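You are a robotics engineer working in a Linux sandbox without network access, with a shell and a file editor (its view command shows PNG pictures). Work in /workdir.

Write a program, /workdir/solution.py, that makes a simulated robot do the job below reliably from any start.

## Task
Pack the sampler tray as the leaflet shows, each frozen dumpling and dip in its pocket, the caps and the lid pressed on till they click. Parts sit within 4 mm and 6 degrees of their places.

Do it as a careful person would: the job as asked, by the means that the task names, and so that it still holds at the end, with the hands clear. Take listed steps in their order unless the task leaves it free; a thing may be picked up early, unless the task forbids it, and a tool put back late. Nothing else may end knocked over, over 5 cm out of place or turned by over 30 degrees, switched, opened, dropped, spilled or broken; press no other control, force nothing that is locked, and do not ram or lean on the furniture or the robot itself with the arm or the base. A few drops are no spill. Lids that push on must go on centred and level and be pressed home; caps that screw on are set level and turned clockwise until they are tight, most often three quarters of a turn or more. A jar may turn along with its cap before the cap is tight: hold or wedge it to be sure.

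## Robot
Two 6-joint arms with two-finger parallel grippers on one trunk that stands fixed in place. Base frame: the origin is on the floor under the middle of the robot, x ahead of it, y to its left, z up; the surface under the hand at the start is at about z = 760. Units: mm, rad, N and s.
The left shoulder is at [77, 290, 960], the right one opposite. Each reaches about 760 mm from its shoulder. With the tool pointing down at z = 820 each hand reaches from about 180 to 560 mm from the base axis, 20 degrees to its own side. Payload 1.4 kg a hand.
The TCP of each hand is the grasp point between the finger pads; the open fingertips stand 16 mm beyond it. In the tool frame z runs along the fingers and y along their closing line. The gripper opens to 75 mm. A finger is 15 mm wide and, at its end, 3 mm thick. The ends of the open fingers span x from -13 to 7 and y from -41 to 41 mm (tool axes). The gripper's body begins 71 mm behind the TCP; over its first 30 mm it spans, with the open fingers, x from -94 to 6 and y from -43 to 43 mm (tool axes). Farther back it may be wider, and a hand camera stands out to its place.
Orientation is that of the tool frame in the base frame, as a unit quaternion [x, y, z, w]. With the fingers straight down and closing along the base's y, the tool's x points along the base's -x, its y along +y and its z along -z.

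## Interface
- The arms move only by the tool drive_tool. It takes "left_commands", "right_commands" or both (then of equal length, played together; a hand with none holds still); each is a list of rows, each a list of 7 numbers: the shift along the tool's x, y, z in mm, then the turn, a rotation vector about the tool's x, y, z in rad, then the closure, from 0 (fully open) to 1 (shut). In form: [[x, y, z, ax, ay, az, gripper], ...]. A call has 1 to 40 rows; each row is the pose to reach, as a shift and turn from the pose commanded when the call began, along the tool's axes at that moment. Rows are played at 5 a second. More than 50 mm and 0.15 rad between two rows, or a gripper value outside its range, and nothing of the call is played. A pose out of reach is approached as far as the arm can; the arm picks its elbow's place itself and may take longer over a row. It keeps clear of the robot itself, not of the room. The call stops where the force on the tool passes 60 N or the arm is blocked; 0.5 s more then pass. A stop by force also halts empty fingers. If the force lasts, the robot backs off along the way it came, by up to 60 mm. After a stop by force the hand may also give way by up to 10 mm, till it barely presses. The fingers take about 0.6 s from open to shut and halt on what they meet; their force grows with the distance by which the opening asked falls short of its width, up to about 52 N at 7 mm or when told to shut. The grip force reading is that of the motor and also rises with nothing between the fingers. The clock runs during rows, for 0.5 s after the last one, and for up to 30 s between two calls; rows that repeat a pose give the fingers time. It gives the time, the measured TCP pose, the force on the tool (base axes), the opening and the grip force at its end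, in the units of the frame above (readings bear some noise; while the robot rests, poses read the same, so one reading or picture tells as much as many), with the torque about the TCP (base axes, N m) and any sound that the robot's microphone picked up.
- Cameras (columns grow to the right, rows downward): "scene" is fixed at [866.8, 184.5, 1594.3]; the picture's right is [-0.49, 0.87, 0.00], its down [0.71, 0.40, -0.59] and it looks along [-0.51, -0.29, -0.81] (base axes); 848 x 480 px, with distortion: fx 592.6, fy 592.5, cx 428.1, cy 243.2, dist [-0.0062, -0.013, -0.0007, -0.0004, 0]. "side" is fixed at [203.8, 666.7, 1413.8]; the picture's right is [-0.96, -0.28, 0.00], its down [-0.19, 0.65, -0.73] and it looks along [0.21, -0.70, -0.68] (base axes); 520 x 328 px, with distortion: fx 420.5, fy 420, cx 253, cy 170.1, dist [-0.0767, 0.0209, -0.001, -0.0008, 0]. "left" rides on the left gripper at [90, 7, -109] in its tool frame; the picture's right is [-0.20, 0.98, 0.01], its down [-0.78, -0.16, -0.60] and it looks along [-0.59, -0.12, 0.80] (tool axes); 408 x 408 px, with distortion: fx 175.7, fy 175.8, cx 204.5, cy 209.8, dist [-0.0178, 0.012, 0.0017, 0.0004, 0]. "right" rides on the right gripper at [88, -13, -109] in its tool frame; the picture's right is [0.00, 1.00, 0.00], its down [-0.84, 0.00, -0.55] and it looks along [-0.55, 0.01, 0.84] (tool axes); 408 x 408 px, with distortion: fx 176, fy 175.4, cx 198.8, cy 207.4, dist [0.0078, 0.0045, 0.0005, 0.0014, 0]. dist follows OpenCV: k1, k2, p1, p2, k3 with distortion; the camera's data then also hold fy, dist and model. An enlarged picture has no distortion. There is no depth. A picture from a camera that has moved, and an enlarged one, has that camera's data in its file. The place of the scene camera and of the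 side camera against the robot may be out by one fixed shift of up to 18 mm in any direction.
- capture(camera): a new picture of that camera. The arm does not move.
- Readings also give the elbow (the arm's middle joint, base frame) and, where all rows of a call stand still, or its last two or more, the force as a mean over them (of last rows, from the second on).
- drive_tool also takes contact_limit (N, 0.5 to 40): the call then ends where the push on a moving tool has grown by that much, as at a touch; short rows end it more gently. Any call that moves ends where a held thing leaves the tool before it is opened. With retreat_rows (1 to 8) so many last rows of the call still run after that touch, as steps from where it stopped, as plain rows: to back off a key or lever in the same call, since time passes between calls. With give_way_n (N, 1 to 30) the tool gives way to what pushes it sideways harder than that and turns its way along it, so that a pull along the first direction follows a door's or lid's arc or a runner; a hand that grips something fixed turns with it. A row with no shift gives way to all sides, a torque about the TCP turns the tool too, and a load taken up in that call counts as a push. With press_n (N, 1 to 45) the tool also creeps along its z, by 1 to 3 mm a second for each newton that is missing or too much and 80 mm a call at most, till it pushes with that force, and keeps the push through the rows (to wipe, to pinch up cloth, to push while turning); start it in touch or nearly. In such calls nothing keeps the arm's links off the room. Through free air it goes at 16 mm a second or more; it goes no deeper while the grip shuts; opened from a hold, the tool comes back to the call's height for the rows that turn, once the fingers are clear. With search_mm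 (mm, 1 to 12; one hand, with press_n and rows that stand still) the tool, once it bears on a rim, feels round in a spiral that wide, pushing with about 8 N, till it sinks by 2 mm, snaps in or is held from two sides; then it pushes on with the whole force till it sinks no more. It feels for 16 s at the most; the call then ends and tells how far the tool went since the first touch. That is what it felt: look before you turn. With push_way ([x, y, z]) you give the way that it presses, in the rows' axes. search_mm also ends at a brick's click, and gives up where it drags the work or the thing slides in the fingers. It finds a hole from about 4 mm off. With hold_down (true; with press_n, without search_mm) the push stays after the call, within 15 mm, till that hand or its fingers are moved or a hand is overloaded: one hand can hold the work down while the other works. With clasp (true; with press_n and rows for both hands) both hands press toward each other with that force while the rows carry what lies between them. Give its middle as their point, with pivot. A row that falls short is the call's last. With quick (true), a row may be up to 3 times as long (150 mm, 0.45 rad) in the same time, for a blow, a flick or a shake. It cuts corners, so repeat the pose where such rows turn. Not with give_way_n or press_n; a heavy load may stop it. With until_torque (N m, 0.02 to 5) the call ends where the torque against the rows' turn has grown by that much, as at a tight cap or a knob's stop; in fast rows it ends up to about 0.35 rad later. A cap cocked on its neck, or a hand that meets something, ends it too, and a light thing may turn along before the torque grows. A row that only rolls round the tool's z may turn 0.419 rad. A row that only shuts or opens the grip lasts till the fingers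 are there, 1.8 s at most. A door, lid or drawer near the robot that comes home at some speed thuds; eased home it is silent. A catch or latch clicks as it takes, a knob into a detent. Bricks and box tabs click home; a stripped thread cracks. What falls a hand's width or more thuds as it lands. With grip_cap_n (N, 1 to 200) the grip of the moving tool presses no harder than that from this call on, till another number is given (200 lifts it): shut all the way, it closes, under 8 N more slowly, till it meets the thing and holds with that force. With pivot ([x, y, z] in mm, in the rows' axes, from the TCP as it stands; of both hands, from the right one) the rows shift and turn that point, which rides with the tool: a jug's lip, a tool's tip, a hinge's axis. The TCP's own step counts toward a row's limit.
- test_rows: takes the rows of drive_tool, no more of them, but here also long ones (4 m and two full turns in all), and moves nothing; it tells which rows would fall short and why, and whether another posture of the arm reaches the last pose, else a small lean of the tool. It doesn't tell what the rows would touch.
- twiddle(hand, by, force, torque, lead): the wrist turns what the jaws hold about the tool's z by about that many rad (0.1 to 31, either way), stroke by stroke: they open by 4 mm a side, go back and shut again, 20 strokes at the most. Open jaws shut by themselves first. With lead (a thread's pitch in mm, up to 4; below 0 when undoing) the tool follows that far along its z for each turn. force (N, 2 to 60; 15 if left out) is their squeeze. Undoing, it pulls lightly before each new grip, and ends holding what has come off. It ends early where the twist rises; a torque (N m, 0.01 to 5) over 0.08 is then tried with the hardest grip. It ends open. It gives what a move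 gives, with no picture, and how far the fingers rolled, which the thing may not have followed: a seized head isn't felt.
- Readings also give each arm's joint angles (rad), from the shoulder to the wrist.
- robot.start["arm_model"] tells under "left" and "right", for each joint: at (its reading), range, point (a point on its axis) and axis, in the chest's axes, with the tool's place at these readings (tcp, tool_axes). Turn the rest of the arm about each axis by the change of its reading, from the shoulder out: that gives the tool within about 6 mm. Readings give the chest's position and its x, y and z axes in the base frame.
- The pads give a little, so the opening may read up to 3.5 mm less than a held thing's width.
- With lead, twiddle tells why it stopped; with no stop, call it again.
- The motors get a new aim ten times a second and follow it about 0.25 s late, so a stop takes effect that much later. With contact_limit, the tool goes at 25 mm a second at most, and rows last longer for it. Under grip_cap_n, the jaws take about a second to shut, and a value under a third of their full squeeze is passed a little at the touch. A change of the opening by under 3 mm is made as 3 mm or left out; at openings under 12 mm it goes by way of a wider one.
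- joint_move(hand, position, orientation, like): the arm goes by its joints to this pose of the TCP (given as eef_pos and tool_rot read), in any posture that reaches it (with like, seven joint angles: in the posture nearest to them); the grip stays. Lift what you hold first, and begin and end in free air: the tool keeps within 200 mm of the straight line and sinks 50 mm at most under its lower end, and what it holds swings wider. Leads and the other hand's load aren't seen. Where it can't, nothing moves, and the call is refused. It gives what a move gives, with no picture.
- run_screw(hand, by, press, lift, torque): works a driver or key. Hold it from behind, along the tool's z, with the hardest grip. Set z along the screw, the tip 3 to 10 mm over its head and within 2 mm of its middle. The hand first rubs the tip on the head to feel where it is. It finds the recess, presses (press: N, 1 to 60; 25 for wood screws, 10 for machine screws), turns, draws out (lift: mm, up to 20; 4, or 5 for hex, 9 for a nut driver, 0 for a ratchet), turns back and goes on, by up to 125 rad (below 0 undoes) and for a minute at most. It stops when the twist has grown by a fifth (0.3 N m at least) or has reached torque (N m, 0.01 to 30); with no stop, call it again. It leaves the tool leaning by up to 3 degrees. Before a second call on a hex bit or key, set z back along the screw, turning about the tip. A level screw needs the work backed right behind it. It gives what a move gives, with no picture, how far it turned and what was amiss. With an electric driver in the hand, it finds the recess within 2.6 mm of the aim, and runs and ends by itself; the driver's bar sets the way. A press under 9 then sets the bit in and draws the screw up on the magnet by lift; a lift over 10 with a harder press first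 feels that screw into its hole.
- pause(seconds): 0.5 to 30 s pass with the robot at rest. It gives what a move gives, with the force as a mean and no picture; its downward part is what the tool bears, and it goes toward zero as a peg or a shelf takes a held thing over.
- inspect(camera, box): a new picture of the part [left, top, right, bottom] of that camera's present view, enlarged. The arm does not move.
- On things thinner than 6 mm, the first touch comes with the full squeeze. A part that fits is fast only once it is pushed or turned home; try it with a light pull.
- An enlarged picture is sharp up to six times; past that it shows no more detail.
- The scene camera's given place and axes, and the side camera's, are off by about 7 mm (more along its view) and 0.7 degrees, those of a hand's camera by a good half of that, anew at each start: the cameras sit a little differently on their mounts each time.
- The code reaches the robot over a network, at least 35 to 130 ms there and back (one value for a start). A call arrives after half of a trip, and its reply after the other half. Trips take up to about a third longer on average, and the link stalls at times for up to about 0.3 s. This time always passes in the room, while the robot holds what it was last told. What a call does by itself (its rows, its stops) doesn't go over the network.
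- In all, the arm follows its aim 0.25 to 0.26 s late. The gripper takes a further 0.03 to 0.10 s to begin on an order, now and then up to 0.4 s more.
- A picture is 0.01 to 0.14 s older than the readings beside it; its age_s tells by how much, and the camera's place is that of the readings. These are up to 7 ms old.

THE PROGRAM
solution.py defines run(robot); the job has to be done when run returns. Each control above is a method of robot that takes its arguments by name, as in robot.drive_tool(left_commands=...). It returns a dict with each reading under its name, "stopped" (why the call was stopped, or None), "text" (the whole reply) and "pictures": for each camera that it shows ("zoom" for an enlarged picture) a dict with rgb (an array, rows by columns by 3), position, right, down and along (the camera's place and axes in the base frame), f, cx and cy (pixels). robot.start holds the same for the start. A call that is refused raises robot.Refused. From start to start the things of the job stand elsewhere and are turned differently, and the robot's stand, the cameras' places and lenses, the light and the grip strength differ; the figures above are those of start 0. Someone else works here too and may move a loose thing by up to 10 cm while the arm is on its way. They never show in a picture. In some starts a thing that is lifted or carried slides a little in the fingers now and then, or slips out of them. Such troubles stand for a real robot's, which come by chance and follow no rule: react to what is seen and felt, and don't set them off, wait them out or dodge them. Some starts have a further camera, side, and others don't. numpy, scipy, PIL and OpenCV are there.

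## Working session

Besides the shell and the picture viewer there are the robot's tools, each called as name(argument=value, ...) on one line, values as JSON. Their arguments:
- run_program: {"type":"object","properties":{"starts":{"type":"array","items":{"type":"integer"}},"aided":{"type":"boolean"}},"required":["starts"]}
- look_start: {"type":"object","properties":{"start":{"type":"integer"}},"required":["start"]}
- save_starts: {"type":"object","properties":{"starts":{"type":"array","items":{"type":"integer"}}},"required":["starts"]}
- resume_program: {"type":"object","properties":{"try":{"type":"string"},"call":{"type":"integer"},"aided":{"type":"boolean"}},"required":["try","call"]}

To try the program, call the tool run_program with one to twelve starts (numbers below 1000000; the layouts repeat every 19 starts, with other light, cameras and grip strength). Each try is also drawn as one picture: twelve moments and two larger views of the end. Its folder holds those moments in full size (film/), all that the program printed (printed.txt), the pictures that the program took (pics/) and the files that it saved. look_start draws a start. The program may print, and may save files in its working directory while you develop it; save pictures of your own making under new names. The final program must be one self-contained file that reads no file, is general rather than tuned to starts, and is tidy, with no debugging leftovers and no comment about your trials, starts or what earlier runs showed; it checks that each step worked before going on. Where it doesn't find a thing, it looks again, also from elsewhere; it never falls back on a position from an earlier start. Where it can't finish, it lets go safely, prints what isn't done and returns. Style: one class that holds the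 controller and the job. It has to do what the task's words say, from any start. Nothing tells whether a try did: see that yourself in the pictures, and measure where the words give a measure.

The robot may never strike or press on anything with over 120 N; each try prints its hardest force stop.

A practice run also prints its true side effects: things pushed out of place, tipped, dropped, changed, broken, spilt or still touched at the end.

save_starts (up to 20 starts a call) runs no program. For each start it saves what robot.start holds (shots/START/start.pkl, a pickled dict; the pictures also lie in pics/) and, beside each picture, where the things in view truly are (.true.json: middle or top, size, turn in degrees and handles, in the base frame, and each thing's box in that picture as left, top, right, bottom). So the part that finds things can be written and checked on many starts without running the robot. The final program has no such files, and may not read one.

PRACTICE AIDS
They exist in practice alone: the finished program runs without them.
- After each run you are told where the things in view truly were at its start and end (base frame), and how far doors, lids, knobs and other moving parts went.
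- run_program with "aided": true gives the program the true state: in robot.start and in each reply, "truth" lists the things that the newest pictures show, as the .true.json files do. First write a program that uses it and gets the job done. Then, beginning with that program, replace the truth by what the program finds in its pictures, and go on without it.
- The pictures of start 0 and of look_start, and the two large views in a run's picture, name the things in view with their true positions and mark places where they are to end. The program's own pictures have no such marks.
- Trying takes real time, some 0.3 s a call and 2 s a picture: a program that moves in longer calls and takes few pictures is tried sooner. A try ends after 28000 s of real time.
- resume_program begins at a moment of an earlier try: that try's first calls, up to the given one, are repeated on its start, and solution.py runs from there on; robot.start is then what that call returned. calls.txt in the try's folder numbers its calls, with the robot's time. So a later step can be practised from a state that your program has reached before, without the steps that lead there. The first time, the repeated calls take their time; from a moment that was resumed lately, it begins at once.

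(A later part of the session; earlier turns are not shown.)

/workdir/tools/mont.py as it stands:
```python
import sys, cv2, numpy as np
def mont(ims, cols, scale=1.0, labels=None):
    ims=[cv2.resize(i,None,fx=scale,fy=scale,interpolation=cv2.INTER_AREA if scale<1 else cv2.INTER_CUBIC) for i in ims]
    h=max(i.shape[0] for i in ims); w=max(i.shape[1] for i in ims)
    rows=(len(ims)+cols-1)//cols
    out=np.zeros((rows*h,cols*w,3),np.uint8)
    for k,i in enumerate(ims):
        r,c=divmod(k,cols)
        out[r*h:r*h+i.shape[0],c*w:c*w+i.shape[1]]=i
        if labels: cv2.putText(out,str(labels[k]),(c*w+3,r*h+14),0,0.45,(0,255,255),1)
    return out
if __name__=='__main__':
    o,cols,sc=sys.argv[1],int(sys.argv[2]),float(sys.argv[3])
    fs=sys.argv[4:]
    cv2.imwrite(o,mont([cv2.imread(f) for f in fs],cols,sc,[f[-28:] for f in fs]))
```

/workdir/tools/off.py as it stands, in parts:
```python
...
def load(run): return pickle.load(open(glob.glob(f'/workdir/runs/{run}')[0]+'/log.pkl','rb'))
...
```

```bash
cd /workdir && cat src/d_parts.py src/e_motion.py
```

```text
    # Finding parts

    def everything(self):
        """The loose parts and the packed ones."""
        return self.things + [SimpleNamespace(kind=slot.kind, pose=self.tray_pose() @ slot.lies)
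                              for slot in self.slots if slot.lies is not None]

    def outline_of(self, kind):
        return lambda eye: silhouette(kind.cloud * self.scale, eye)

    def body_of(self, kind, pose):
        return carry(pose, kind.body * self.scale)

    @staticmethod
    def colour_at(view, pixels, names):
        """The one of these colours that most of the pixels have, or None."""
        tints = sample(view.tints, pixels)[sample(view.clear, pixels) > 0.99] @ (1, 1j)
        hues, strengths = np.array(list(COLOURS.values())).T
        nearest = 1 + np.abs(np.angle(tints[:, None] / np.exp(1j * hues[1:] * DEG))).argmin(1)
        votes = np.bincount(nearest * (np.abs(tints) > 0.45 * strengths[nearest]), minlength=len(COLOURS))
        count, name = max((count, name) for count, name in zip(votes, COLOURS) if name in names)
        return name if count > max(len(pixels) / 5, len(tints) / 3) else None

    def measure(self, view, part, pose, spread):
        """Fit a part's outline near a pose; it has no support unless the colour within is the part's."""
        spread = np.array(spread) * (1, 1, 1, DEG, DEG, DEG if part.kind.turns == 2 else 1e-5)
        outline = self.outline_of(part.kind)
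        fit = self.align(view, part.colour, outline, pose, np.diag(spread ** 2), 3)
        _, pixels, _ = self.draw(view, outline, fit.pose)
        inside = pixels.mean(0) + (pixels - pixels.mean(0)) * np.resize([0.3, 0.55, 0.8], (len(pixels), 1))
        fit.support *= fit.shown > 0.3 and self.colour_at(view, inside, COLOURS) == part.colour
        return fit

    def comb(self, view, colour, outline, places, yaws, rise, grain):
        """Hunt for an outline, in these turns, round each of the places that a view shows."""
        found = []
        for place in places:
            if sample(view.clear, project(view, place + corners((-60, 60), (-60, 60), [rise]))).any():
                found += self.hunt(view, colour, outline, shift(*place) @ turn(2, yaws), place[2] + rise, 0.56 * TILE, grain)
        return found

    def refind(self, view, part, pose, spread=(8, 8, 0.3, 0.3, 0.3, 15)):
        """The best fit for a part that may lie a little off the given pose."""
        yaws = np.array([0, -7, 7, -14, 14] if part.kind.turns == 2 else [0]) * DEG
        found = self.hunt(view, part.colour, self.outline_of(part.kind), pose @ turn(2, yaws), pose[2, 3] + part.kind.waist, 11, 1.0)
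        fits = [self.measure(view, part, start, spread) for start in [pose] + self.pick_apart(found, 2, 2)]
        return max(fits, key=lambda fit: fit.support)

    def locate(self, hand, part, view, pose):
        """Check a find from two more sides, which also gives its height; None if it doesn't hold up."""
        sights = [(view.eye[:3, 3], pose[:3, 3])]
        for side in (1, -1):
            view = self.face(hand, self.body_of(part.kind, pose), pose[:3, 3] + (-70, 100 * side, 210), 14)
            fit = self.refind(view, part, pose, (8, 8, 5, 1, 1, 15))
            if fit.support < SURE:
                return None
            sights.append((view.eye[:3, 3], fit.pose[:3, 3]))
        across = [np.eye(3) - 0.97 * np.outer(unit(place - eye), unit(place - eye)) for eye, place in sights]
        place = np.linalg.solve(sum(across), sum(weight @ place for weight, (_, place) in zip(across, sights)))
        self.note("locate", part.colour, part.kind.name, place - (0, 0, self.table))
        level = min(self.table + np.array([0, STEEL_FLOOR, TRAY_HEIGHT]) * self.scale,
                    key=lambda level: abs(level - place[2]) + 0.5 * abs(level - pose[2, 3]))
        return shift(*place[:2], level if abs(level - place[2]) < 3.5 else place[2]) @ turn(2, heading(fit.pose))

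    def missing(self):
        """One open slot for each sort of part of which too few are known."""
        def count(parts, like):
            return sum(part.kind is like.kind and part.colour == like.colour for part in parts)

        wanted = [slot for slot in self.slots if slot.lies is None]
        return list({(slot.kind.name, slot.colour): slot for slot in wanted
                     if count(self.things, slot) < count(wanted, slot)}.values())

    def survey(self, near):
        """Look the table over tile by tile, outward from a place, till no part is missing."""
        tiles = near + corners(*[np.arange(-9, 10) * TILE] * 2, [self.table - near[2]])
        tiles = [tile for tile in tiles if tile[0] > 150 and np.hypot(tile[0] - 60, abs(tile[1]) - 300) < 690
                 and abs(tile[1]) < 720 and self.room(tile + corners((-60, 60), (-60, 60), [0]), self.leaflet_solid()).max() > 0]
        place = near
        while tiles and self.missing():
            tiles.sort(key=lambda tile: np.linalg.norm(tile - near) + 0.8 * np.linalg.norm(tile - place))
            place = tiles.pop(0)
            hand = self.busy if place[1] * SIDE[self.busy] > -140 else OTHER[self.busy]
            view = self.face(hand, place + corners((-95, 0, 95), (-95, 0, 95), [20]), place + (-70, 0, 290))
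            for part in self.missing():
                foot = place + (0, 0, STEEL_FLOOR * (part.kind is DUMPLING))
                yaws = np.arange(0, 180, 10 if part.kind.turns == 2 else 180) * DEG
                found = self.comb(view, part.colour, self.outline_of(part.kind), [foot], yaws, part.kind.waist, 1.5)
                for pose in self.pick_apart(found, 15, 6):
                    fit = self.measure(view, part, pose, (8, 8, 3, 1, 1, 10))
                    known = [other for other in self.everything() if other.kind is part.kind
                             and np.linalg.norm(other.pose[:2, 3] - fit.pose[:2, 3]) < 18]
                    if fit.support > SURE and fit.shown > 0.6 and not known:
                        pose = self.locate(hand, part, view, shift(z=foot[2] - fit.pose[2, 3]) @ fit.pose)
                        if pose is not None:
                            self.things.append(SimpleNamespace(kind=part.kind, colour=part.colour, pose=pose))

    # The leaflet

    def fit_leaflet(self, view, places, yaws):
        """Find the leaflet by its panel FROM ABOVE, round these places; False if it doesn't show."""
        spread = np.diag([30, 30, 30, 0.06, 0.06, 0.3]) ** 2
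        found = self.comb(view, "grey", leaflet_outline(LEAFLET_FIGURES[:1]), places, yaws, 40, 3)
        for pose, first in product(self.pick_apart(found, 10, 16), (1, 2)):
            for figures in (first, 2, 4):
                fit = self.align(view, "grey", leaflet_outline(LEAFLET_FIGURES[:figures]), pose, spread, 12)
                pose = fit.pose
            if fit.support > 0.8 and fit.shown > 0.6:
                self.leaflet = pose
                return True
        return False

    def find_leaflet(self, hand):
        for y, yaw in product((130, 250, 0), (0, 0.5, -0.5)):
            self.travel(hand, hand_pose((360, y * SIDE[hand], 1000), yaw, 0.85))
            view = self.look(hand, carry(self.lens(hand).eye, corners((-90, 90), (-110, 40), [100])))
            if self.fit_leaflet(view, corners(range(420, 900, TILE), range(-500, 560, TILE), [self.table]),
                                np.arange(-52, 53, 4) * DEG):
                return
        raise RuntimeError("the leaflet was not found")

    def read_colours(self, hand, spots, names):
        """Which of these colours the leaflet shows at each spot."""
        patches = [carry(self.leaflet, on_leaflet(spot + corners(range(-5, 6), range(-3, 4), [0])[:, :2])) for spot in spots]
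        view = self.look(hand, np.vstack(patches), 14)
        return [self.colour_at(view, project(view, patch), names) for patch in patches]

    def read_leaflet(self, hand):
        """List the slots in the order of the leaflet's steps, each with the colour that it shows there."""
        doughs, dips = ["white", "green", "purple"], ["red", "yellow"]
        for _ in range(6):
            eye = carry(self.leaflet, (-230, 110, 240)) + self.random.normal(0, 25, 3)
            view = self.face(hand, carry(self.leaflet, on_leaflet(np.vstack(LEAFLET_FIGURES + [STEP_ICONS]))), eye, 20)
            if not self.fit_leaflet(view, [self.leaflet[:3, 3]], heading(self.leaflet) + np.arange(-9, 10, 3) * DEG):
                continue
            steps = [self.read_colours(hand, [icon], doughs + dips)[0] for icon in STEP_ICONS]
            plan = self.read_colours(hand, PLAN_MIDDLE + PLAN_SCALE * LONG_POCKETS, doughs)
            slots = []
            for step, icon in zip(steps, STEP_ICONS):
                if step in dips:
                    pots = self.read_colours(hand, icon + DRAWN_POTS, dips)
                    slots += [(POT, colour, (*at, -POCKET_DEPTH)) for colour, at in zip(pots, ROUND_POCKETS)]
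                slots += [(DUMPLING, colour, (*at, -POCKET_DEPTH)) for colour, at in zip(plan, LONG_POCKETS) if colour == step]
            self.note("leaflet", steps, [c for _, c, _ in slots], plan, self.leaflet[:3, 3] - (0, 0, self.table))
            if sorted(str(colour) for _, colour, _ in slots) == sorted(3 * doughs + dips):
                slots += [(CAP, "white", (*at, CAP_SEAT)) for at in ROUND_POCKETS] + [(LID, "teal", (0, 0, LID_SEAT))]
                self.slots = [SimpleNamespace(kind=kind, colour=colour, place=np.array(place), lies=None, clicked=False)
                              for kind, colour, place in slots]
                return
        raise RuntimeError("the leaflet could not be read")

    # Moving

    def readings_for(self, hand, tool):
        """The joint readings at which the tool really has this pose, or each of a stack of poses."""
        errors = self.state[ARM_STATE[hand]]
        q = joints_for(hand, shift(*-errors[24:]) @ tool) - errors[:6]
        return q - errors[6:12] * weight_torques(hand, q if q.ndim == 1 else self.arms[hand].q)

    def play(self, hand, aims, **options):
        """Send the tool through these commanded poses; False if something stopped it."""
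        arm, poses = self.arms[hand], []
        for aim in aims:
            start = poses[-1] if poses else arm.aim
            step = step_between(start, aim)
            parts = int(max(np.linalg.norm(step[:3]) / 48, np.linalg.norm(step[3:]) / 0.145)) + 1
            poses += [start @ nudge(step * (part + 1) / parts) for part in range(parts)]
        for first in range(0, len(poses), 40):
            rows = [[*step_between(arm.aim, pose).tolist(), arm.closure] for pose in poses[first:first + 40]]
            self.take_readings(self.robot.drive_tool(**{hand + "_commands": rows}, **options))
            arm.aim = poses[first:first + 40][-1]
            if self.reply["stopped"]:
                arm.aim = link_poses(hand, arm.q)[-1]
                return False
        return True

    def follow(self, hand, path, learn=0.12):
        """Go through joint readings in free air, leading each joint by the lag that its friction causes."""
        arm, aims, ways = self.arms[hand], [], np.zeros(6)
        for before, q in zip([arm.q, *path], path):
            ways = np.where(np.abs(q - before) > 2e-4, np.sign(q - before), ways)
            aims.append(q + arm.lags.mean(0) + ways * (arm.lags[1] - arm.lags[0]) / 2)
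        if not self.play(hand, [link_poses(hand, q)[-1] for q in aims + aims[-1:]]):
            return False
        arm.lags += learn * (aims[-1] - arm.q - arm.lags) * [ways < 0, ways > 0]
        arm.lags = np.clip(arm.lags, -3 * DEAD_BAND, 3 * DEAD_BAND)
        return True

    def slide(self, hand, tool, pace=12.0, learn=0.12):
        """Move the tool in a straight line, pace mm a row."""
        start = self.true_tool(hand)
        step = step_between(start, tool)
        rows = int(max(np.linalg.norm(step[:3]) / pace, np.linalg.norm(step[3:]) / 0.08)) + 1
        path = [self.readings_for(hand, start @ nudge(step * (row + 1) / rows)) for row in range(rows)]
        return self.follow(hand, [q for q in path if np.isfinite(q).all()] or [self.arms[hand].q], learn)

    def settle(self, hand, tool, tolerance, tries=7):
        """Bring the tool within tolerance (mm sideways and in height, degrees of tilt and yaw) with few joints."""
        arm = self.arms[hand]
        lags = arm.lags.copy()
        weigh = block_diag(tool[:3, :3], tool[:3, :3] / DEG) / np.array(tolerance)[[0, 0, 1, 2, 2, 3], None]
        for _ in range(tries):
            miss = weigh @ step_between(self.true_tool(hand), tool)
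            if miss @ miss < 1:
                break
            rates, choices = weigh @ arm_jacobian(hand, arm.q), []
            for used in list(product((0, 1), repeat=6))[1:]:
                change = np.linalg.lstsq(rates * used, miss, rcond=None)[0] * used
                choices.append((np.sum((miss - rates @ change) ** 2) + np.sum((rates * used * JOINT_JERK) ** 2), change))
            self.follow(hand, [arm.q + min(choices, key=lambda choice: choice[0])[1]], learn=0.55)
        arm.lags += 0.8 * (lags - arm.lags)

    def set_fingers(self, hand, gap, **options):
        arm = self.arms[hand]
        arm.closure = float(np.clip(1 - gap / 75, 0, 1))
        self.play(hand, [arm.aim] * 3, **options)

    def reachable(self, hand, tools):
        q = self.readings_for(hand, tools)
        return ((q > JOINT_MIN) & (q < JOINT_MAX)).all(-1)

    def raised(self, hand, tool, height):
        """The pose this far above another, tipped outward where the arm would be too short."""
        hinge = unit(np.cross(tool[:3, 3] - (60, 300 * SIDE[hand], 0), (0, 0, 1))) @ tool[:3, :3]
        for angle in np.arange(0, 45, 1.5) * DEG:
            pose = shift(z=height) @ tool @ nudge(np.r_[0, 0, 0, angle * hinge])
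            q = self.readings_for(hand, pose)
            if q[2] > JOINT_MIN[2] - 0.1 and q[3] < JOINT_MAX[3] + 0.04:
                break
        return pose

    def rise(self, hand):
        """Lift the hand straight up till fingers and load are above the small parts."""
        tool, load = self.true_tool(hand), self.arms[hand].load
        lowest = load.pose[2, 3] if load else tool[2, 3] - 16
        tops = [pose[2, 3] + size[2] for pose, size in self.solids(load)[:-1] if np.linalg.norm(pose[:2, 3] - tool[:2, 3]) < 60]
        height = max(tops + [self.table + 40]) + 16 - lowest
        if height > 3:
            self.slide(hand, self.raised(hand, tool, height), learn=0)

    def travel(self, hand, tool):
        """Take the tool to a pose by as low a way as keeps the hand and its load clear of everything."""
        if hand != self.busy:
            self.park(self.busy)
        arm, start, routes, self.busy = self.arms[hand], self.true_tool(hand), [], hand
        points = np.vstack(hand_points(max(arm.gap, 75 * (1 - arm.closure))))
        if arm.load:
            points = np.r_[points, self.body_of(arm.load.kind, arm.hold)]
        step, goal = step_between(start, tool), self.readings_for(hand, tool)
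        rows = int(max(np.linalg.norm(step[:3]) / 36, np.linalg.norm(step[3:]) / 0.12, np.abs(goal - arm.q).max() / 0.14)) + 2
        tools = np.array([self.true_tool(hand, q, 0) for q in np.linspace(arm.q, goal, rows)])
        for draw, level in product((0, 70, 140), (0, 85, 105, 130, 170)):
            tools[:, :3, 3] = np.linspace(start[:3, 3], tool[:3, 3], rows)
            tools[:, 0, 3] -= draw * np.sin(np.linspace(0, np.pi, rows))
            route = np.array([self.raised(hand, pose, max(0, self.table + level - pose[2, 3])) for pose in tools])
            routes.append((self.room(carry(route, points), self.solids(arm.load)).min(), route))
            if routes[-1][0] > 13:
                break
        route = max(routes, key=lambda route: int(route[0] / 3))[1]
        route = [route[0]] * int(route[0, 2, 3] > start[2, 3] + 5) + [*route] + [route[-1]] * int(route[-1, 2, 3] > tool[2, 3] + 5)
        self.follow(hand, [self.readings_for(hand, pose) for pose in route] + [goal])

    def park(self, hand):
        self.rise(hand)
        self.travel(hand, hand_pose((230, 450 * SIDE[hand], 1000), 0.1 * SIDE[hand], 0.25))

    def face(self, hand, points, eye, margin=8, ease=30):
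        """Bring a hand's camera near a place from which it sees these points, and take their picture."""
        arm, random, count = self.arms[hand], self.random, 1500
        swing = np.arctan2(eye[1] - 300 * SIDE[hand], eye[0] + 60)
        tools = hand_pose((0, 0, 0), swing + random.uniform(-1.3, 1.3, count), random.uniform(-0.2, 1.1, count),
                          random.uniform(-0.3, 0.3, count))
        strays = random.standard_normal((count, 3)) * random.choice((3, 15, 40, 90), (count, 1))
        tools[:, :3, 3] = eye + strays - tools[:, :3, :3] @ arm.mount[:3, 3]
        local = carry(np.linalg.inv(tools @ arm.mount), points)
        seen = (np.abs(local[..., 0]) < local[..., 2]) & (np.abs(local[..., 1] + 0.48 * local[..., 2]) < 0.55 * local[..., 2])
        costs = np.linalg.norm(strays, axis=1) + 500 * (1 - seen.mean(1))
        costs += ease * np.abs(self.readings_for(hand, tools) - arm.q).max(1)
        usable = self.reachable(hand, tools) & (tools[:, 0, 3] > 230) & (tools[:, 2, 3] > self.table + 85)
        body, solids = np.vstack(hand_points(75)), self.solids(arm.load)
        if not arm.load:
            arm.closure = 0.0
        for tool in tools[usable][np.argsort(costs[usable])]:
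            if self.room(carry(tool, body), solids).min() > 30:
                self.travel(hand, tool)
                break
        return self.look(hand, points, margin)

    # Planning

    def leaflet_solid(self):
        """The leaflet with its stand; far away as long as it isn't known."""
        return [(self.leaflet @ turn(1, LEAFLET_LEAN) @ shift(195, 128, -100), (200, 205, 390))]

    def solids(self, apart=None):
        """Pose and size of all that stands in the way, apart from one thing; the leaflet comes last."""
        tray = self.tray_pose() @ shift(z=-TRAY_HEIGHT * self.scale), np.array([125.5, 74.8, TRAY_HEIGHT]) * self.scale
        parts = [(part.pose, np.array(part.kind.size) * self.scale) for part in self.everything() if part is not apart]
        return [tray] + parts + self.leaflet_solid()

    @staticmethod
    def room(points, solids):
        """How far each point is from the nearest of these solids."""
        room = np.full(points.shape[:-1], np.inf)
        for pose, (half_x, half_y, height) in solids:
            x, y, z = np.moveaxis((points - pose[:3, 3]) @ pose[:3, :3], -1, 0)
            radius = half_y if half_y < 30 else 5
            beside = np.hypot(np.maximum(np.abs(x) - half_x + radius, 0), np.maximum(np.abs(y) - half_y + radius, 0))
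            room = np.minimum(room, np.maximum(beside - radius, z - height))
        return room

    def strain(self, hand, tools, gap, apart, rise=20):
        """How hard each of these tool poses is to reach and how cramped it is; inf where it can't be done."""
        usable = self.reachable(hand, tools) & self.reachable(hand, shift(z=rise) @ tools)
        q, solids = self.readings_for(hand, tools)[usable], self.solids(apart)
        fingers, rest = (carry(tools[usable], points) for points in hand_points(gap))
        near = np.minimum(self.room(rest, solids), rest[..., 2] - self.table).min(-1)
        strain = np.full(usable.shape, np.inf)
        strain[usable] = ((q[:, 5] / 2.4) ** 4 + (0.55 / q[:, 2]) ** 4 + np.maximum(1 - near / 14, 0) ** 2 * 8
                          + np.maximum(1 - self.room(fingers, solids).min(-1) / 2.5, 0) ** 2 / 4)
        return strain

    def grasps(self, kind):
        """The ways to hold a part: the tool's pose in its frame, the width gripped and how awkward that is."""
        grasps = []
        leans = range(-24, 25, 3) if kind is DUMPLING else [0]
        for (yaw, width), pitch, lean in product(kind.widths.items(), range(-12, 49, 6), leans):
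            tool = hand_pose((0, 0, kind.waist * self.scale), yaw * DEG, pitch * DEG, lean * DEG) @ shift(z=-16)
            spare = carry(tool, hand_points(width)[0])[:, 2].min() - kind.low * self.scale
            grasps.append(SimpleNamespace(tool=tool @ shift(z=max(3.5, spare / -tool[2, 2])), width=width * self.scale,
                                          cost=((pitch - 5) / 28) ** 2 + (lean / 9) ** 2 + yaw / 120))
        return grasps

    def free_spots(self, thing):
        """Random poses at which a part can be laid aside: where the dumplings stood, or on the table well away."""
        count, random = 4000, self.random
        poses = shift(random.uniform(230, 640, count), random.uniform(-500, 300, count), self.table)
        poses = poses @ turn(2, random.uniform(0, np.pi, count))
        bodies = self.body_of(thing.kind, poses)
        feet = self.body_of(thing.kind, poses @ np.diag([0.6, 0.6, 0, 1]))[..., :2]
        on_steel = (self.steel.find_simplex(feet) >= 0).all(1) & (thing.kind is not LID)
        on_table = (self.worktop.find_simplex(feet) >= 0).all(1)
        on_table &= np.linalg.norm(bodies[..., :2] - (self.steel.min_bound + self.steel.max_bound) / 2, axis=2).min(1) > 185
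        poses[on_steel, 2, 3] += STEEL_FLOOR * self.scale
        return poses[(on_steel | on_table) & (self.room(bodies, self.solids(thing)).min(1) > 12)][:80]

    def best_moves(self, thing, starts, ends):
        """The easiest move of a part with one grip, from each start to each end; one of the two is a single pose."""
        kind, grasps = thing.kind, self.grasps(thing.kind)
        if len(starts) + len(ends) > 2:
            grasps = [grasp for grasp in grasps if grasp.cost < 6]
        turns = turn(2, np.arange(kind.turns) * 2 * np.pi / kind.turns)
        tools, options = turns[:, None] @ np.array([grasp.tool for grasp in grasps]), []
        for hand in SIDE:
            take, put = np.broadcast_arrays(*(self.strain(hand, poses[:, None, None] @ tools, grasps[0].width + 11, thing,
                                                          kind.size[2] / 2) for poses in (starts, ends)))
            costs = take.min(1) + put.min(1) + [grasp.cost for grasp in grasps]
            options.append([SimpleNamespace(cost=costs[i, g], hand=hand, grasp=grasps[g], thing=thing,
                                            take=turns[take[i, :, g].argmin()], put=turns[put[i, :, g].argmin()])
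                            for i, g in enumerate(costs.argmin(1))])
        return [min(pair, key=lambda move: move.cost) for pair in zip(*options)]

    def plan(self, slot):
        """The next move for a slot: a fitting part goes into it, or first to a spot from where that is easier."""
        seat = self.seat(slot)
        things = [thing for thing in self.things if thing.kind is slot.kind and thing.colour == slot.colour]
        things = [thing for thing in things if np.linalg.norm(thing.pose[:3, 3] - seat[:3, 3]) < 25] or things
        move = min((self.best_moves(thing, thing.pose[None], seat[None])[0] for thing in things),
                   key=lambda move: (move.cost, move.thing.pose[1, 3]))
        move.slot = slot
        if move.cost > 3:
            spots = self.free_spots(move.thing)
            legs = self.best_moves(move.thing, move.thing.pose[None], spots), self.best_moves(move.thing, spots, seat[None])
            for spot, first, second in zip(spots, *legs):
                first.cost, first.slot, first.spot = first.cost + second.cost + 2, None, spot
                move = min(move, first, key=lambda option: option.cost)
        if not np.isfinite(move.cost):
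            raise RuntimeError(f"a {slot.colour} {slot.kind.name} or its place is out of reach")
        return move

    def seat(self, slot):
        return self.tray_pose() @ shift(*slot.place * self.scale)
```

```bash
cd /workdir && cat src/f_job.py dev/spy.py dev/full.py dev/x4.py tools/mk.sh
```

```text
    # Handling

    def close_up(self, hand, part, pose, margin):
        return self.look(hand, carry(pose, part.kind.cloud * self.scale), margin)

    def forget(self, thing):
        """Give up what is known of a part's place, so that it is looked for anew."""
        self.things = [other for other in self.things if other is not thing]
        self.last_seen = thing.pose[:3, 3]

    def confirm(self, hand, thing, needed):
        """Look whether a part still lies about where it did, and note its place."""
        fit = self.refind(self.close_up(hand, thing, thing.pose, 45), thing, thing.pose)
        if fit.support < needed:
            self.forget(thing)
            return False
        thing.pose = fit.pose
        return True

    def pick_up(self, move):
        """Grip a part and lift it; False if it isn't in the fingers then."""
        hand, thing, grasp = move.hand, move.thing, move.grasp
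        arm, kind = self.arms[hand], thing.kind
        thing.pose = thing.pose @ move.take
        for gap in np.minimum(grasp.width + np.array([20, 16, 13, 10]), 75):
            if self.room(carry(thing.pose @ grasp.tool, hand_points(gap)[0]), self.solids(thing)).min() > 2:
                break
        arm.closure, top = 1 - gap / 75, kind.size[2] - kind.low + 4
        self.travel(hand, self.raised(hand, thing.pose @ grasp.tool, top + 35))
        for height, tolerance, needed in ((top, (2, 3, 3, 3), SURE), (0, (1.3, 1, 2, 1.5), LIKELY)):
            if not self.confirm(hand, thing, needed):
                return False
            tool = self.raised(hand, thing.pose @ grasp.tool, height)
            self.slide(hand, tool)
            self.settle(hand, tool, tolerance)
        if not self.confirm(hand, thing, LIKELY):
            return False
        if np.linalg.norm(step_between(self.true_tool(hand), thing.pose @ grasp.tool)[:3]) > 4:
            return False
        self.set_fingers(hand, 0, grip_cap_n=kind.squeeze)
        hold = np.linalg.solve(self.true_tool(hand), thing.pose)
        self.note("gripped", arm.gap, grasp.width, step_between(np.linalg.inv(grasp.tool), hold))
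        if abs(arm.gap + 1 - grasp.width) > 4:
            self.set_fingers(hand, gap)
            return False
        arm.load, arm.hold, arm.width = thing, hold, grasp.width
        self.rise(hand)
        return self.check_load(hand)

    def check_load(self, hand, view=None):
        """Feel and look whether the part is still in the fingers, and note how it sits there."""
        arm = self.arms[hand]
        thing = arm.load
        if arm.gap < arm.width - 6:
            self.note("lost", arm.gap)
            arm.load = None
            self.forget(thing)
            return False
        view = view or self.close_up(hand, thing, thing.pose, 45)
        tool = view.eye @ np.linalg.inv(self.true_mount(hand, self.state))
        fit = self.measure(view, thing, tool @ arm.hold, (2, 1.5, 0.4, 1, 1, 2))
        if fit.support < SURE:
            slid = self.refind(view, thing, tool @ arm.hold, (6, 2, 4, 3, 10, 4))
            fit = slid if slid.support > fit.support + 0.15 else fit
        if fit.support > LIKELY:
            arm.hold = np.linalg.solve(tool, fit.pose)
            thing.pose = self.true_tool(hand) @ arm.hold
        return True

    def watch_tray(self, hand, part, pose):
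        """A picture of a part with the tray round it, which also renews the tray's place; None if that isn't there."""
        view = self.close_up(hand, part, pose, 85)
        self.loosen_tray(0.7)
        return view if self.sight_tray(view) else None

    def lower(self, hand, seat):
        """Let the held part sink from just above a seat; True if it goes all the way."""
        arm = self.arms[hand]
        kind, tool = arm.load.kind, seat @ np.linalg.inv(arm.hold)
        self.settle(hand, self.raised(hand, tool, kind.sink + 3), (0.6, 1.5, 2, 0.25 if kind is LID else 1.5))
        for depth in (0, 2, 5):
            self.slide(hand, shift(z=-depth) @ tool, 4, learn=0)
            miss = step_between(seat, arm.load.pose)
            self.note("lower", depth, miss / (1, 1, 1, DEG, DEG, DEG), self.reply[hand + "_wrist_force"], arm.gap)
            if miss[2] < 1.2:
                break
        return miss[2] < 0.65 * kind.sink and np.linalg.norm(miss[:2]) < 2.2

    def put_down(self, move):
        """Set the held part into its slot or onto a free spot and let go; False if it was lost on the way."""
        hand, slot = move.hand, move.slot
        arm, thing = self.arms[hand], move.thing

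        def seat():
            return (self.seat(slot) if slot else move.spot) @ move.put

        def above(height):
            return self.raised(hand, seat() @ np.linalg.inv(arm.hold), height)

        self.travel(hand, above(50))
        view = slot and self.watch_tray(hand, thing, thing.pose)
        if slot and not view:
            self.find_tray(hand, 50)
            self.travel(hand, above(50))
        for attempt in range(5):
            if not self.check_load(hand, view if attempt == 0 else None):
                return False
            self.slide(hand, above(thing.kind.sink + 4))
            if not self.check_load(hand, slot and self.watch_tray(hand, thing, thing.pose)):
                return False
            if self.lower(hand, seat()) or not slot:
                break
        arm.load = None
        self.set_fingers(hand, min(arm.width + 12, 75))
        thing.pose = shift(*thing.pose[:2, 3], seat()[2, 3]) @ turn(2, heading(thing.pose))
        self.rise(hand)
        return True

    def check_slot(self, view, slot):
        """Measure the part in a slot; True if it lies there well within the tolerance."""
        seat = self.seat(slot)
        fit = self.refind(view, slot, seat, (4, 4, 0.5, 1, 1, 8))
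        miss = step_between(seat, fit.pose)
        self.note("check", slot.colour, slot.kind.name, round(fit.support, 2), miss / (1, 1, 1, DEG, DEG, DEG))
        good = fit.support > LIKELY and np.linalg.norm(miss[:2]) < 3 and abs(miss[5]) < 4 * DEG
        slot.lies = np.linalg.solve(self.tray_pose(), fit.pose) if good else None
        self.last_seen = seat[:3, 3]
        return good

    def press(self, slot):
        """Push a cap or the lid down at its middle with the shut fingertips till it clicks."""
        def aim(force):
            wrench = np.r_[-force * tool[2, :3], 0, 0, 0]
            q = self.readings_for(hand, shift(z=-0.25 * force) @ tool)
            return link_poses(hand, q + wrench @ arm_jacobian(hand, q) / JOINT_STIFFNESS)[-1]

        top = carry(self.tray_pose() @ slot.lies, (0, 0, slot.kind.size[2] * self.scale))
        yaws, pitches = np.array(list(product(range(-90, 91, 10), range(8, 45, 4)))).T * DEG
        tools = hand_pose(top, yaws, pitches) @ shift(-4, 0, -16)
        costs = {hand: self.strain(hand, tools, 0, None) + 2 * pitches ** 2 + self.readings_for(hand, tools)[:, 5] ** 2
                 for hand in SIDE}
        hand = min(SIDE, key=lambda hand: np.nanmin(np.r_[costs[hand], np.inf]))
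        tool = tools[np.nanargmin(costs[hand])]
        self.travel(hand, self.raised(hand, tool, 25))
        self.set_fingers(hand, 0, grip_cap_n=20)
        self.slide(hand, shift(z=5) @ tool)
        self.settle(hand, shift(z=5) @ tool, (1, 1.5, 2, 3))
        self.slide(hand, shift(z=-2) @ tool, learn=0)
        for force in range(6, 49, 6):
            moved = self.play(hand, [aim(force - 3), aim(force), aim(force)])
            slot.clicked = any(sound in str(self.reply.get("heard")) for sound in ("snap", "click"))
            self.note("press", force, self.true_tool(hand)[:3, 3] - tool[:3, 3], self.reply[hand + "_wrist_force"], slot.clicked)
            if slot.clicked or not moved:
                break
        if moved:
            self.play(hand, [aim(less) for less in np.linspace(force, 0, 6)[1:]])
        self.slide(hand, self.raised(hand, tool, 25), learn=0)
        self.set_fingers(hand, 75)
        return hand

    # The job

    def find_tray(self, hand, doubt):
        """Find the tray from above, near its last place or else anywhere."""
        self.loosen_tray(doubt)
        for y, yaw in product((130, 0, 250), (0, -0.5, 0.5)):
            self.travel(hand, hand_pose((320, y * SIDE[hand], 1010), yaw * SIDE[hand], 0.25))
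            if doubt < 100 and self.sight_tray(self.look(hand, self.tray_points(), 40)):
                return
            if self.search_tray(self.look(hand, corners((350, 680), (-450, 250), [self.table]))):
                return
        raise RuntimeError("the sampler tray was not found")

    def calibrate_arm(self, hand):
        """Look at the tray from all round till the arm's errors are known."""
        good = 0
        for _ in range(16):
            eye = self.state[:3] + self.random.uniform((-260, -70, 170), (-60, 240, 270)) * (1, SIDE[hand], 1)
            good += self.sight_tray(self.face(hand, self.tray_points(), eye + (0, 0, 50 * (good < 2)), 15, ease=-10))
            if good == 8:
                return
        raise RuntimeError(f"the {hand} arm could not be calibrated")

    def prepare(self):
        """Calibrate both arms, read the leaflet and find all parts."""
        self.find_tray("right", 300)
        self.find_tray("left", 0)
        self.find_leaflet("left")
        self.calibrate_arm("left")
        self.read_leaflet("left")
        self.calibrate_arm("right")
        for _ in range(3):
            self.survey(self.state[:3] + self.random.uniform(-TILE / 2, TILE / 2, 3))
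        if self.missing():
            raise RuntimeError("not all parts were found")
        self.worktop = Delaunay(np.vstack([self.body_of(thing.kind, thing.pose) for thing in self.things])[:, :2])
        self.steel = Delaunay(np.vstack([self.body_of(DUMPLING, thing.pose @ np.diag([0.6, 0.6, 0, 1]))
                                         for thing in self.things if thing.kind is DUMPLING])[:, :2])

    def check_filling(self):
        """Look the packed parts over from above; those that don't lie well count as loose again."""
        hand = "right" if self.state[1] < 0 else "left"
        self.loosen_tray(2)
        if not self.sight_tray(self.face(hand, self.tray_points(), self.state[:3] + (-60, 0, 240))):
            self.find_tray(hand, 50)
            return False
        return all([self.check_slot(self.close_up(hand, slot, self.seat(slot), 25), slot)
                    for slot in self.slots if slot.lies is not None and slot.kind is not POT])

    def advance(self, slot):
        """Take one step toward having a slot filled and, if it has to click, pressed home."""
        if slot.lies is not None:
            hand = self.press(slot)
        else:
            self.survey(self.last_seen + self.random.uniform(-15, 15, 3))
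            if self.missing() or (slot.kind is LID and not self.check_filling()):
                return
            move = self.plan(slot)
            hand = move.hand
            self.spy_move(move)
            if not (self.pick_up(move) and self.put_down(move) and move.slot):
                self.rise(hand)
                return
            self.forget(move.thing)
            slot.lies, slot.clicked = np.linalg.solve(self.tray_pose(), move.thing.pose), False
        self.check_slot(self.watch_tray(hand, slot, self.seat(slot)) or self.close_up(hand, slot, self.seat(slot), 45), slot)

    def undone(self):
        return [slot for slot in self.slots if slot.lies is None or (slot.kind.name in ("cap", "lid") and not slot.clicked)]

    def pack(self):
        """Do the whole job, or as much of it as can be done."""
        try:
            self.prepare()
            for _ in range(45):
                if self.undone():
                    self.advance(self.undone()[0])
        except (RuntimeError, self.robot.Refused) as trouble:
            print("Stopped:", trouble)
        self.park(self.busy)
        for slot in self.undone():
            print(f"Not done: {slot.colour} {slot.kind.name}")

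import pickle, traceback, sys
np.set_printoptions(precision=2,suppress=True,linewidth=200)
class Spy:
    def __init__(s,robot): s.r=robot;s.start=robot.start;s.Refused=robot.Refused;s.log=[];s.snaps={};s.tag=None;s.truth=robot.start.get('truth');s.out=open('notes.txt','w');s.last=robot.start
    def note(s,*a): print('%.0f #%d'%(s.last['time_s'],len(s.log)),*a,file=s.out,flush=True)
    def __getattr__(s,name):
        def call(**kw):
            r=getattr(s.r,name)(**kw)
            if 'truth' in r: s.truth=r['truth']
            if name in('inspect','capture'): s.log.append(dict(kind='pic',c=kw['camera'],pic=list(r['pictures'].values())[0],tag=s.tag,truth=r.get('truth'),state=s.P.state.copy()))
            else:
                s.last=r;s.log.append(dict(kind='move',kw=kw,r={k:v for k,v in r.items() if k not in('pictures','truth')}))
                odd=[l for l in r['text'].split('\n') if not l.startswith(('time_s','chest','left_','right_','left joints','right joints'))]
                if odd or r['stopped']: s.note('TEXT',r['stopped'],odd,[k for k in r if not k.startswith(('time_s','chest','left','right','text','stopped','truth','pictures'))])
            return r
        return call
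    def save(s): pickle.dump(dict(log=s.log,start=s.start,snaps=s.snaps),open('log.pkl','wb'))
def dbg_img(v): return np.ascontiguousarray(((v.rgb[...,::-1]/255)**.8*255).astype(np.uint8))
def dbg_over(im,v,outline,pose,col=(0,0,255)):
    _,px,n=Packer.draw(v,outline,pose)
    for a,b in zip(np.clip(px,-999,9999),n): cv2.line(im,tuple(np.int32(a*16)),tuple(np.int32((a+1.5*b)*16)),col,1,cv2.LINE_AA,4)
    return im
def st(a,b): return step_between(a,b)/[1,1,1,DEG,DEG,DEG]
def resumed(robot,run,call,cls=None):
    L=pickle.load(open(f'/workdir/runs/{run}/log.pkl','rb'));S=Spy(robot);S.start=L['start'];P=S.P=(cls or Packer)(S)
    for e in L['log'][:call]:
        if e['kind']=='pic': P.state=e['state'];continue
        for h in SIDE:
            if h+'_commands' in e['kw']: a=P.arms[h];r=e['kw'][h+'_commands'][-1];a.aim=a.aim@nudge(r[:6]);a.closure=r[6]
        P.take_readings(e['r'])
    return S,P,L

class Dev(Packer):
    def note(s,*a): s.robot.note(*a)
    def truth(s,part,pose):
        nm={'dumpling':part.colour+' dumpling','pot':part.colour+' dip','cap':'pot cap','lid':'sampler lid'}[part.kind.name]
        T=[t for t in s.robot.truth or [] if 'tilt' in t]
        for t in T:
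            if 'black' in t['name']: s.tt=t
        L=[t for t in T if nm in t['name']]
        if not L or not hasattr(s,'tt'): return ''
        tp=lambda t:np.r_[np.array(t['centre'][:2])-s.tt['centre'][:2]+s.state[:2],s.table+t['foot_top_z'][0]-s.tt['foot_top_z'][0]]
        t=min(L,key=lambda t:np.linalg.norm(tp(t)-pose[:3,3]))
        return 'fit-true %s yaw %.0f tilt %s'%((pose[:3,3]-tp(t)).round(1),((heading(pose)/DEG-t['yaw']+90)%180-90)*(part.kind.turns==2),t['tilt'])
    def spy_fit(s,tag,view,outline,fit,start,extra=''):
        cv2.imwrite('v%04d_%s.jpg'%(len(s.robot.log),tag),dbg_over(dbg_img(view),view,outline,fit.pose))
        s.note('   ',tag,'sup %.2f shown %.2f sur %.1f'%(fit.support,fit.shown,fit.surprise),st(start,fit.pose).round(1),extra)
    def develop(s,c,p):
        v=super().develop(c,p);s.robot.log[-1].update(eye=v.eye,clear=np.packbits(v.clear>.5),fits=[]);v.n=len(s.robot.log)-1;return v
    def keep(s,who,view,part,pose,fit):
        s.robot.log[view.n]['fits'].append(dict(who=who,kind=part.kind.name,colour=part.colour,start=pose,pose=fit.pose,support=fit.support))
        if who!='survey' or fit.support>.55: s.spy_fit(who+'_'+part.colour+part.kind.name,view,s.outline_of(part.kind),fit,pose,s.truth(part,fit.pose))
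    def refind(s,view,part,pose,*a):
        f=super().refind(view,part,pose,*a);s.keep(sys._getframe(1).f_code.co_name,view,part,pose,f);return f
    def measure(s,view,part,pose,*a):
        f=super().measure(view,part,pose,*a);who=sys._getframe(1).f_code.co_name
        if who in('check_load','survey'): s.keep(who if who=='survey' else 'held',view,part,pose,f)
        return f
    def settle(s,hand,tool,*a):
        n=len(s.robot.log);super().settle(hand,tool,*a);s.note('    settle',len(s.robot.log)-n,st(tool,s.true_tool(hand)).round(1))
    def snapshot(s):
        s.robot.snaps[len(s.robot.log)]=pickle.dumps({k:v for k,v in vars(s).items() if k not in('robot','lenses','reply')})
    def advance(s,slot): s.snapshot();s.robot.save();s.note('STEP',s.slots.index(slot) if 0 else [x is slot for x in s.slots].index(True),slot.colour,slot.kind.name);super().advance(slot)
    def spy_move(s,m):
        e=Rotation.from_matrix((m.grasp.tool@FINGERS_DOWN)[:3,:3]).as_euler('ZXY',degrees=True)
        s.note('MOVE',m.hand,m.thing.pose[:3,3].round(),'yaw %.0f lean %.0f pitch %.0f cost %.1f'%(e[0],e[1],-e[2],m.cost),'to slot' if m.slot else 'RELAY %s'%m.spot[:3,3].round())
def restored(robot,run,call):
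    L=pickle.load(open(f'/workdir/runs/{run}/log.pkl','rb'));S=Spy(robot);S.start=L['start'];P=S.P=Dev(S);vars(P).update(pickle.loads(L['snaps'][call]))
    for t in P.things+P.slots: t.kind={k.name:k for k in(DUMPLING,POT,CAP,LID)}[t.kind.name]
    S.log=L['log'][:call];S.snaps={k:v for k,v in L['snaps'].items() if k<=call};P.take_readings([e for e in S.log if e['kind']=='move'][-1]['r'])
    return S,P
def run(robot):
    S=Spy(robot);P=S.P=Dev(S)
    try: P.pack()
    except Exception: S.note(traceback.format_exc());print('crashed',traceback.format_exc()[-300:])
    finally: P.snapshot();S.save()
import re
def run(robot):
    S,P=restored(robot,'012_start32',241);R=[]
    for h,y in(('left',300),('left',0),('right',-500)):
      for z,pitch,yaw in product((785,830,900),(0,20,40),(0,45,90)):
        if y!=300 and (z!=785 or yaw==45): continue
        xs=np.arange(420,120,-8);T=[hand_pose((x,y,z),-yaw*DEG,pitch*DEG) for x in xs]
        try: t=robot.test_rows(**{h+'_commands':[[*step_between(P.arms[h].aim,p).tolist(),0] for p in T]})['text']
        except Exception as e: t=str(e)
        R.append((h,y,z,pitch,yaw,t))
    pickle.dump(R,open('probe.pkl','wb'))
    try:
      D=sorted([t for t in P.things if t.kind is DUMPLING and t.pose[0,3]>330],key=lambda t:-t.pose[0,3]);E=[t for t in P.things if t.kind.name in('pot','cap')]
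      tray=lambda x,y,z:carry(P.tray_pose(),(x,y,z))
      J=[(D[0],tray(-55,22,40),0),(D[1],tray(10,-22,40),0),(D[2],tray(-55,32,45),0),(D[3],(460,290,P.table+40),45),(D[4],(455,230,P.table+45),70),(D[5],(400,300,P.table+45),85),(D[6],tray(10,-14,45),0),(E[0],tray(-50,20,45),0),(E[1],(340,60,P.table+55),0),(E[2],tray(70,30,42),0),(E[3],(340,-60,P.table+55),20)]
      for t,at,roll in J:
        spot=shift(*at)@turn(2,0 if roll else P.state[3]);m=P.best_moves(t,t.pose[None],spot[None])[0];h=m.hand;m.slot=None;m.spot=spot;P.spy_move(m)
        if not P.pick_up(m): P.rise(h);continue
        T=spot@m.put@np.linalg.inv(P.arms[h].hold);P.travel(h,shift(z=40*(roll>0))@T)
        if roll: P.slide(h,shift(z=40*(roll>60))@spot@turn(0,-roll*DEG*SIDE[h])@m.put@np.linalg.inv(P.arms[h].hold))
        P.arms[h].load=None;P.set_fingers(h,60);P.slide(h,shift(z=50)@T);t.pose=shift(*at[:2],P.table+5);P.look('scene',P.tray_points(),60)
        v=P.look(h,P.body_of(t.kind,t.pose),50);cv2.imwrite('drop%04d.png'%len(S.log),dbg_img(v));S.note('DROPPED',t.colour,t.kind.name,roll,P.truth(t,t.pose))
    except Exception: S.note(traceback.format_exc());print('crashed')
cd /workdir; if [ "$1" = final ]; then cat src/*.py > solution.py; else cat src/[a-y]_*.py dev/spy.py dev/$1.py > solution.py; fi; python -c "import solution"
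```

```bash
cd /workdir && cat tools/off.py tools/t_plan.py; ls tools runs
```

```text
import sys,glob,pickle,time,os
os.environ['OMP_NUM_THREADS']='1';os.environ['OPENBLAS_NUM_THREADS']='1'
sys.path[:0]=['/workdir/tools']
from mont import mont
for f in sorted(glob.glob('/workdir/src/[a-y]_*.py')): SRC=globals().get('SRC','')+open(f).read()
open('/tmp/cat%d.py'%os.getpid(),'w').write(SRC)
exec(compile(SRC,'/tmp/cat%d.py'%os.getpid(),'exec'))
cv2.setNumThreads(1)
np.set_printoptions(precision=2,suppress=True,linewidth=170)
def load(run): return pickle.load(open(glob.glob(f'/workdir/runs/{run}')[0]+'/log.pkl','rb'))
def pics(L,tag=None,c=None): return [e for e in L['log'] if e['kind']=='pic' and tag in(None,e['tag']) and c in(None,e['c'])]
def show(ims,cols,name='a',scale=1,labels=None): cv2.imwrite(f'/workdir/view/{name}.png',mont(ims,cols,scale,labels))
def img(v,g=.7): return np.ascontiguousarray(((v.rgb[...,::-1]/255)**g*255*(.8+.2*v.clear[...,None])).astype(np.uint8))
def over(im,P,v,outline,pose,col=(0,0,255)):
    _,px,n=P.draw(v,outline,pose)
    for a,b in zip(np.clip(px,-999,9999),n): cv2.line(im,tuple(np.int32(a*16)),tuple(np.int32((a+1.5*b)*16)),col,1,cv2.LINE_AA,4)
    return im
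def replay(L,P):
    for e in L['log']:
        if e['kind']=='move': P.take_readings(e['r'])
        else: yield e,P.develop(e['c'],e['pic'])
def calibrated(run,tags=None):
    """Packer with final calibration, views with eyes refined on the tray, truth mapped into its frame."""
    L=load('006_start'+run);P=Packer(SimpleNamespace(start=L['start']));P.state,P.spread=pickle.load(open(f'/workdir/runs/006_start{run}/state.pkl','rb'));V=[]
    for e,v in replay(L,P):
        if tags and e['tag'] not in tags: continue
        v.tag=e['tag'];v.c=e['c'];v.good=False
        if v.hand:
            f=P.align(v,'grey',P.tray_outline,P.tray_pose(),P.tray_spread(v),3)
            if f.support>.7 and f.shown>.3: v.eye=P.tray_pose()@np.linalg.solve(f.pose,v.eye);v.good=True
        V.append(v)
    T=[t for t in L['start']['truth'] if 'tilt' in t];tr=[t for t in T if 'black' in t['name']][0]
    for t in T: t['pose']=shift(*(np.array(t['centre'][:2])-tr['centre'][:2]+P.state[:2]),P.table+t['foot_top_z'][0]-tr['foot_top_z'][0])@turn(2,t['yaw']*DEG)
    return P,V,T
def crop(v,X,size=300,m=1.25):
    px=project(v,X);c=(px.min(0)+px.max(0))/2;r=np.ptp(px,axis=0).max()/2*m;k=size/2/r
    A=np.array([[k,0,size/2-k*c[0]],[0,k,size/2-k*c[1]]])
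    return SimpleNamespace(**{**vars(v),'rgb':np.clip(cv2.warpAffine(v.rgb,A,(size,size),flags=cv2.INTER_CUBIC),0,255),'clear':cv2.warpAffine(v.clear,A,(size,size)),'f':v.f*k,'centre':A@[*v.centre,1],'guides':{}})
RUNS='20 22 24 26 27 28 29 31 32 34 37'.split()
def cached(r):
    s,V,T=pickle.load(open(f'/tmp/views{r}.pkl','rb'));P=Packer.__new__(Packer);P.state=s;P.random=np.random.default_rng(0);P.things=[]
    return P,[SimpleNamespace(**{**v,**{k:np.float32(v[k]) for k in('rgb','tints','clear')}}) for v in V],T
def grey(g,k): return cv2.cvtColor(np.uint8(np.clip(128+(g-np.median(g))*k,0,255)),cv2.COLOR_GRAY2BGR)
KINDS={k.name:k for k in(DUMPLING,POT,CAP,LID)}
def views(run,want=None):
    L=load(run);P=Packer(SimpleNamespace(start=L['start']));P.note=lambda*a:0;P.spy_fit=lambda*a:0;P.L=L
    for n,e in enumerate(L['log']):
        if e['kind']=='move': P.take_readings(e['r']) if 'left_eef_pos' in e['r'] else 0
        elif want is None or want(n+1,e): P.state=e['state'];v=P.develop(e['c'],e['pic']);v.eye=e['eye'].copy();v.n=n+1;yield P,e,v
from off import *
from t_lay import truth
def job(a):
    s,seed=a;P=Packer(SimpleNamespace(start=pickle.load(open('/workdir/shots/0/start.pkl','rb'))));T=[t for t in truth(s) if 'tilt' in t];rng=np.random.default_rng(seed+s)
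    tr=[t for t in T if 'black' in t['name']][0];P.state[:5]=*tr['centre'][:2],tr['foot_top_z'][1],tr['yaw']*DEG,tr['size'][0]/251
    if seed:
        for h in SIDE: P.state[ARM_STATE[h]][:6]=rng.normal(size=6)*[.5,.5,.5,3,1.5,3]*DEG
    for t in T:
        n=t['name'];k=DUMPLING if n.endswith('dumpling') else POT if 'dip' in n else CAP if 'cap' in n else LID if 'lid' in n else None
        if k: P.things.append(SimpleNamespace(kind=k,colour=next((c for c in COLOURS if c in n),'teal'),pose=shift(*t['centre'][:2],t['foot_top_z'][0])@turn(2,t['yaw']*DEG)))
    plan='purple green white green white purple white purple green'.split()
    S=[(DUMPLING,c,(*at,-6.5)) for st in('white','green','purple') for c,at in zip(plan,LONG_POCKETS) if c==st]+[(POT,c,(*at,-6.5)) for c,at in zip(('yellow','red'),ROUND_POCKETS)]+[(CAP,'white',(*at,15)) for at in ROUND_POCKETS]+[(LID,'teal',(0,0,-6))]
    P.slots=[SimpleNamespace(kind=k,colour=c,place=np.array(p),lies=None) for k,c,p in S]
    feet=lambda L:np.vstack([P.body_of(t.kind,t.pose@np.diag([.6,.6,0,1]))[:,:2] for t in L])
    P.steel=Delaunay(feet([t for t in P.things if t.kind is DUMPLING]));P.worktop=Delaunay(np.vstack([P.body_of(t.kind,t.pose)[:,:2] for t in P.things]));out=[];t0=time.time()
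    for sl in P.slots:
        for i in range(3):
            try: m=P.plan(sl)
            except RuntimeError: out.append('FAIL');break
            R=(m.grasp.tool@FINGERS_DOWN)[:3,:3];e=Rotation.from_matrix(R).as_euler('ZXY',degrees=True)
            out.append('%s%s%d%s%s%s'%(m.hand[0],'x' if e[0]>45 else '',round(-e[2]),'/%d'%round(e[1]) if abs(e[1])>1 else '','(%.0f)'%m.cost if m.cost>3 and m.slot else '',' ' if m.slot else '>'))
            if m.slot: sl.lies=shift(*sl.place*P.scale);P.things=[t for t in P.things if t is not m.thing];break
            m.thing.pose=m.spot;out[-1]+='s' if m.spot[2,3]>P.table+1 else ''
    return '%d %.0fs '%(s,time.time()-t0)+''.join(out)
if __name__=='__main__':
    from multiprocessing import Pool
    for o in Pool(2).map(job,[(s,int(sys.argv[1])) for s in (map(int,sys.argv[2:]) if sys.argv[2:] else range(19))],1): print(o)
runs:
002_start6
003_start0
003_start17
004_start0
005_start15
006_start20
006_start22
006_start24
006_start26
006_start27
006_start28
006_start29
006_start31
006_start32
006_start33
006_start34
006_start37
007_start0
007_start17
008_start0
008_start17
009_start17
010_start17
011_start17
012_start17
012_start32
012_start37
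013_start32

tools:
kin0.py
kinfit.py
kinfit2.py
lg.py
mk.sh
mkwhite.py
mont.py
off.py
reach.py
t_cal.py
t_close.py
t_col.py
t_joint.py
t_lay.py
t_leaf.py
t_model.py
t_plan.py
t_ramp.py
t_shape.py
t_spot.py
t_white.py
tips.py
trayfit.py
trayfit2.py
```

View /workdir/start0/pics/000_scene.png

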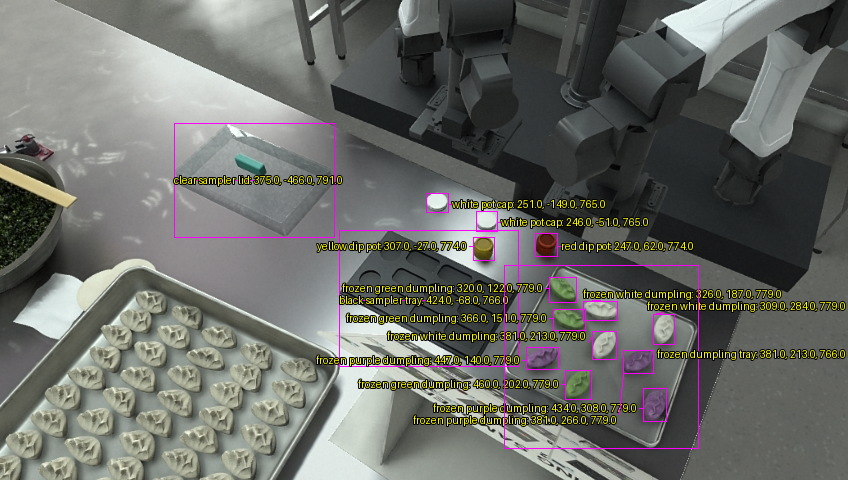

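```bash
cd /workdir && python -c "
import pickle
R=pickle.load(open('runs/013_start32/probe.pkl','rb'))
print(R[0][5][:1500]);print('....');print(R[6][5][:1500])
"; grep -a DROPPED runs/013_start32/notes.txt; grep -a -c . runs/013_start32/notes.txt; ls runs/013_start32 | grep -v '^v' | head -30
```

```text
left hand would fall short: row 30, 31, 32, 33, 34, 35, 36, 37, 38 (row 30: the arm would meet the robot's body; short by 11.0 mm and 0.0 rad; no clear posture reaches the last pose from here)
....
left hand would fall short: row 14, 15, 16, 17, 18, 19, 20, 21, 22, 23, 24, 25, 26, 27, 28, 29, 30, 31, 32, 33, 34, 35, 36, 37, 38 (row 14: the arm would meet the robot's body; short by 5.0 mm and 0.0 rad; no clear posture reaches the last pose from here)
368 #257 DROPPED green dumpling 0 fit-true [-18.3  38.8   3. ] yaw -78 tilt 90
389 #272 DROPPED purple dumpling 0 fit-true [-1.1  8.8 -7. ] yaw -84 tilt 0
405 #286 DROPPED purple dumpling 0 fit-true [-17.4 -28.4   3. ] yaw 85 tilt 90
428 #302 DROPPED green dumpling 45 fit-true [  1.3 -20.6  12. ] yaw -12 tilt 128
450 #317 DROPPED purple dumpling 70 fit-true [16.3  0.4 12. ] yaw 51 tilt 128
474 #332 DROPPED green dumpling 85 fit-true [-59.7 -10.6  12. ] yaw -12 tilt 128
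77
calls.txt
drop0257.png
drop0272.png
drop0286.png
drop0302.png
drop0317.png
drop0332.png
film
film.png
notes.txt
pics
printed.txt
probe.pkl
solution.py
```

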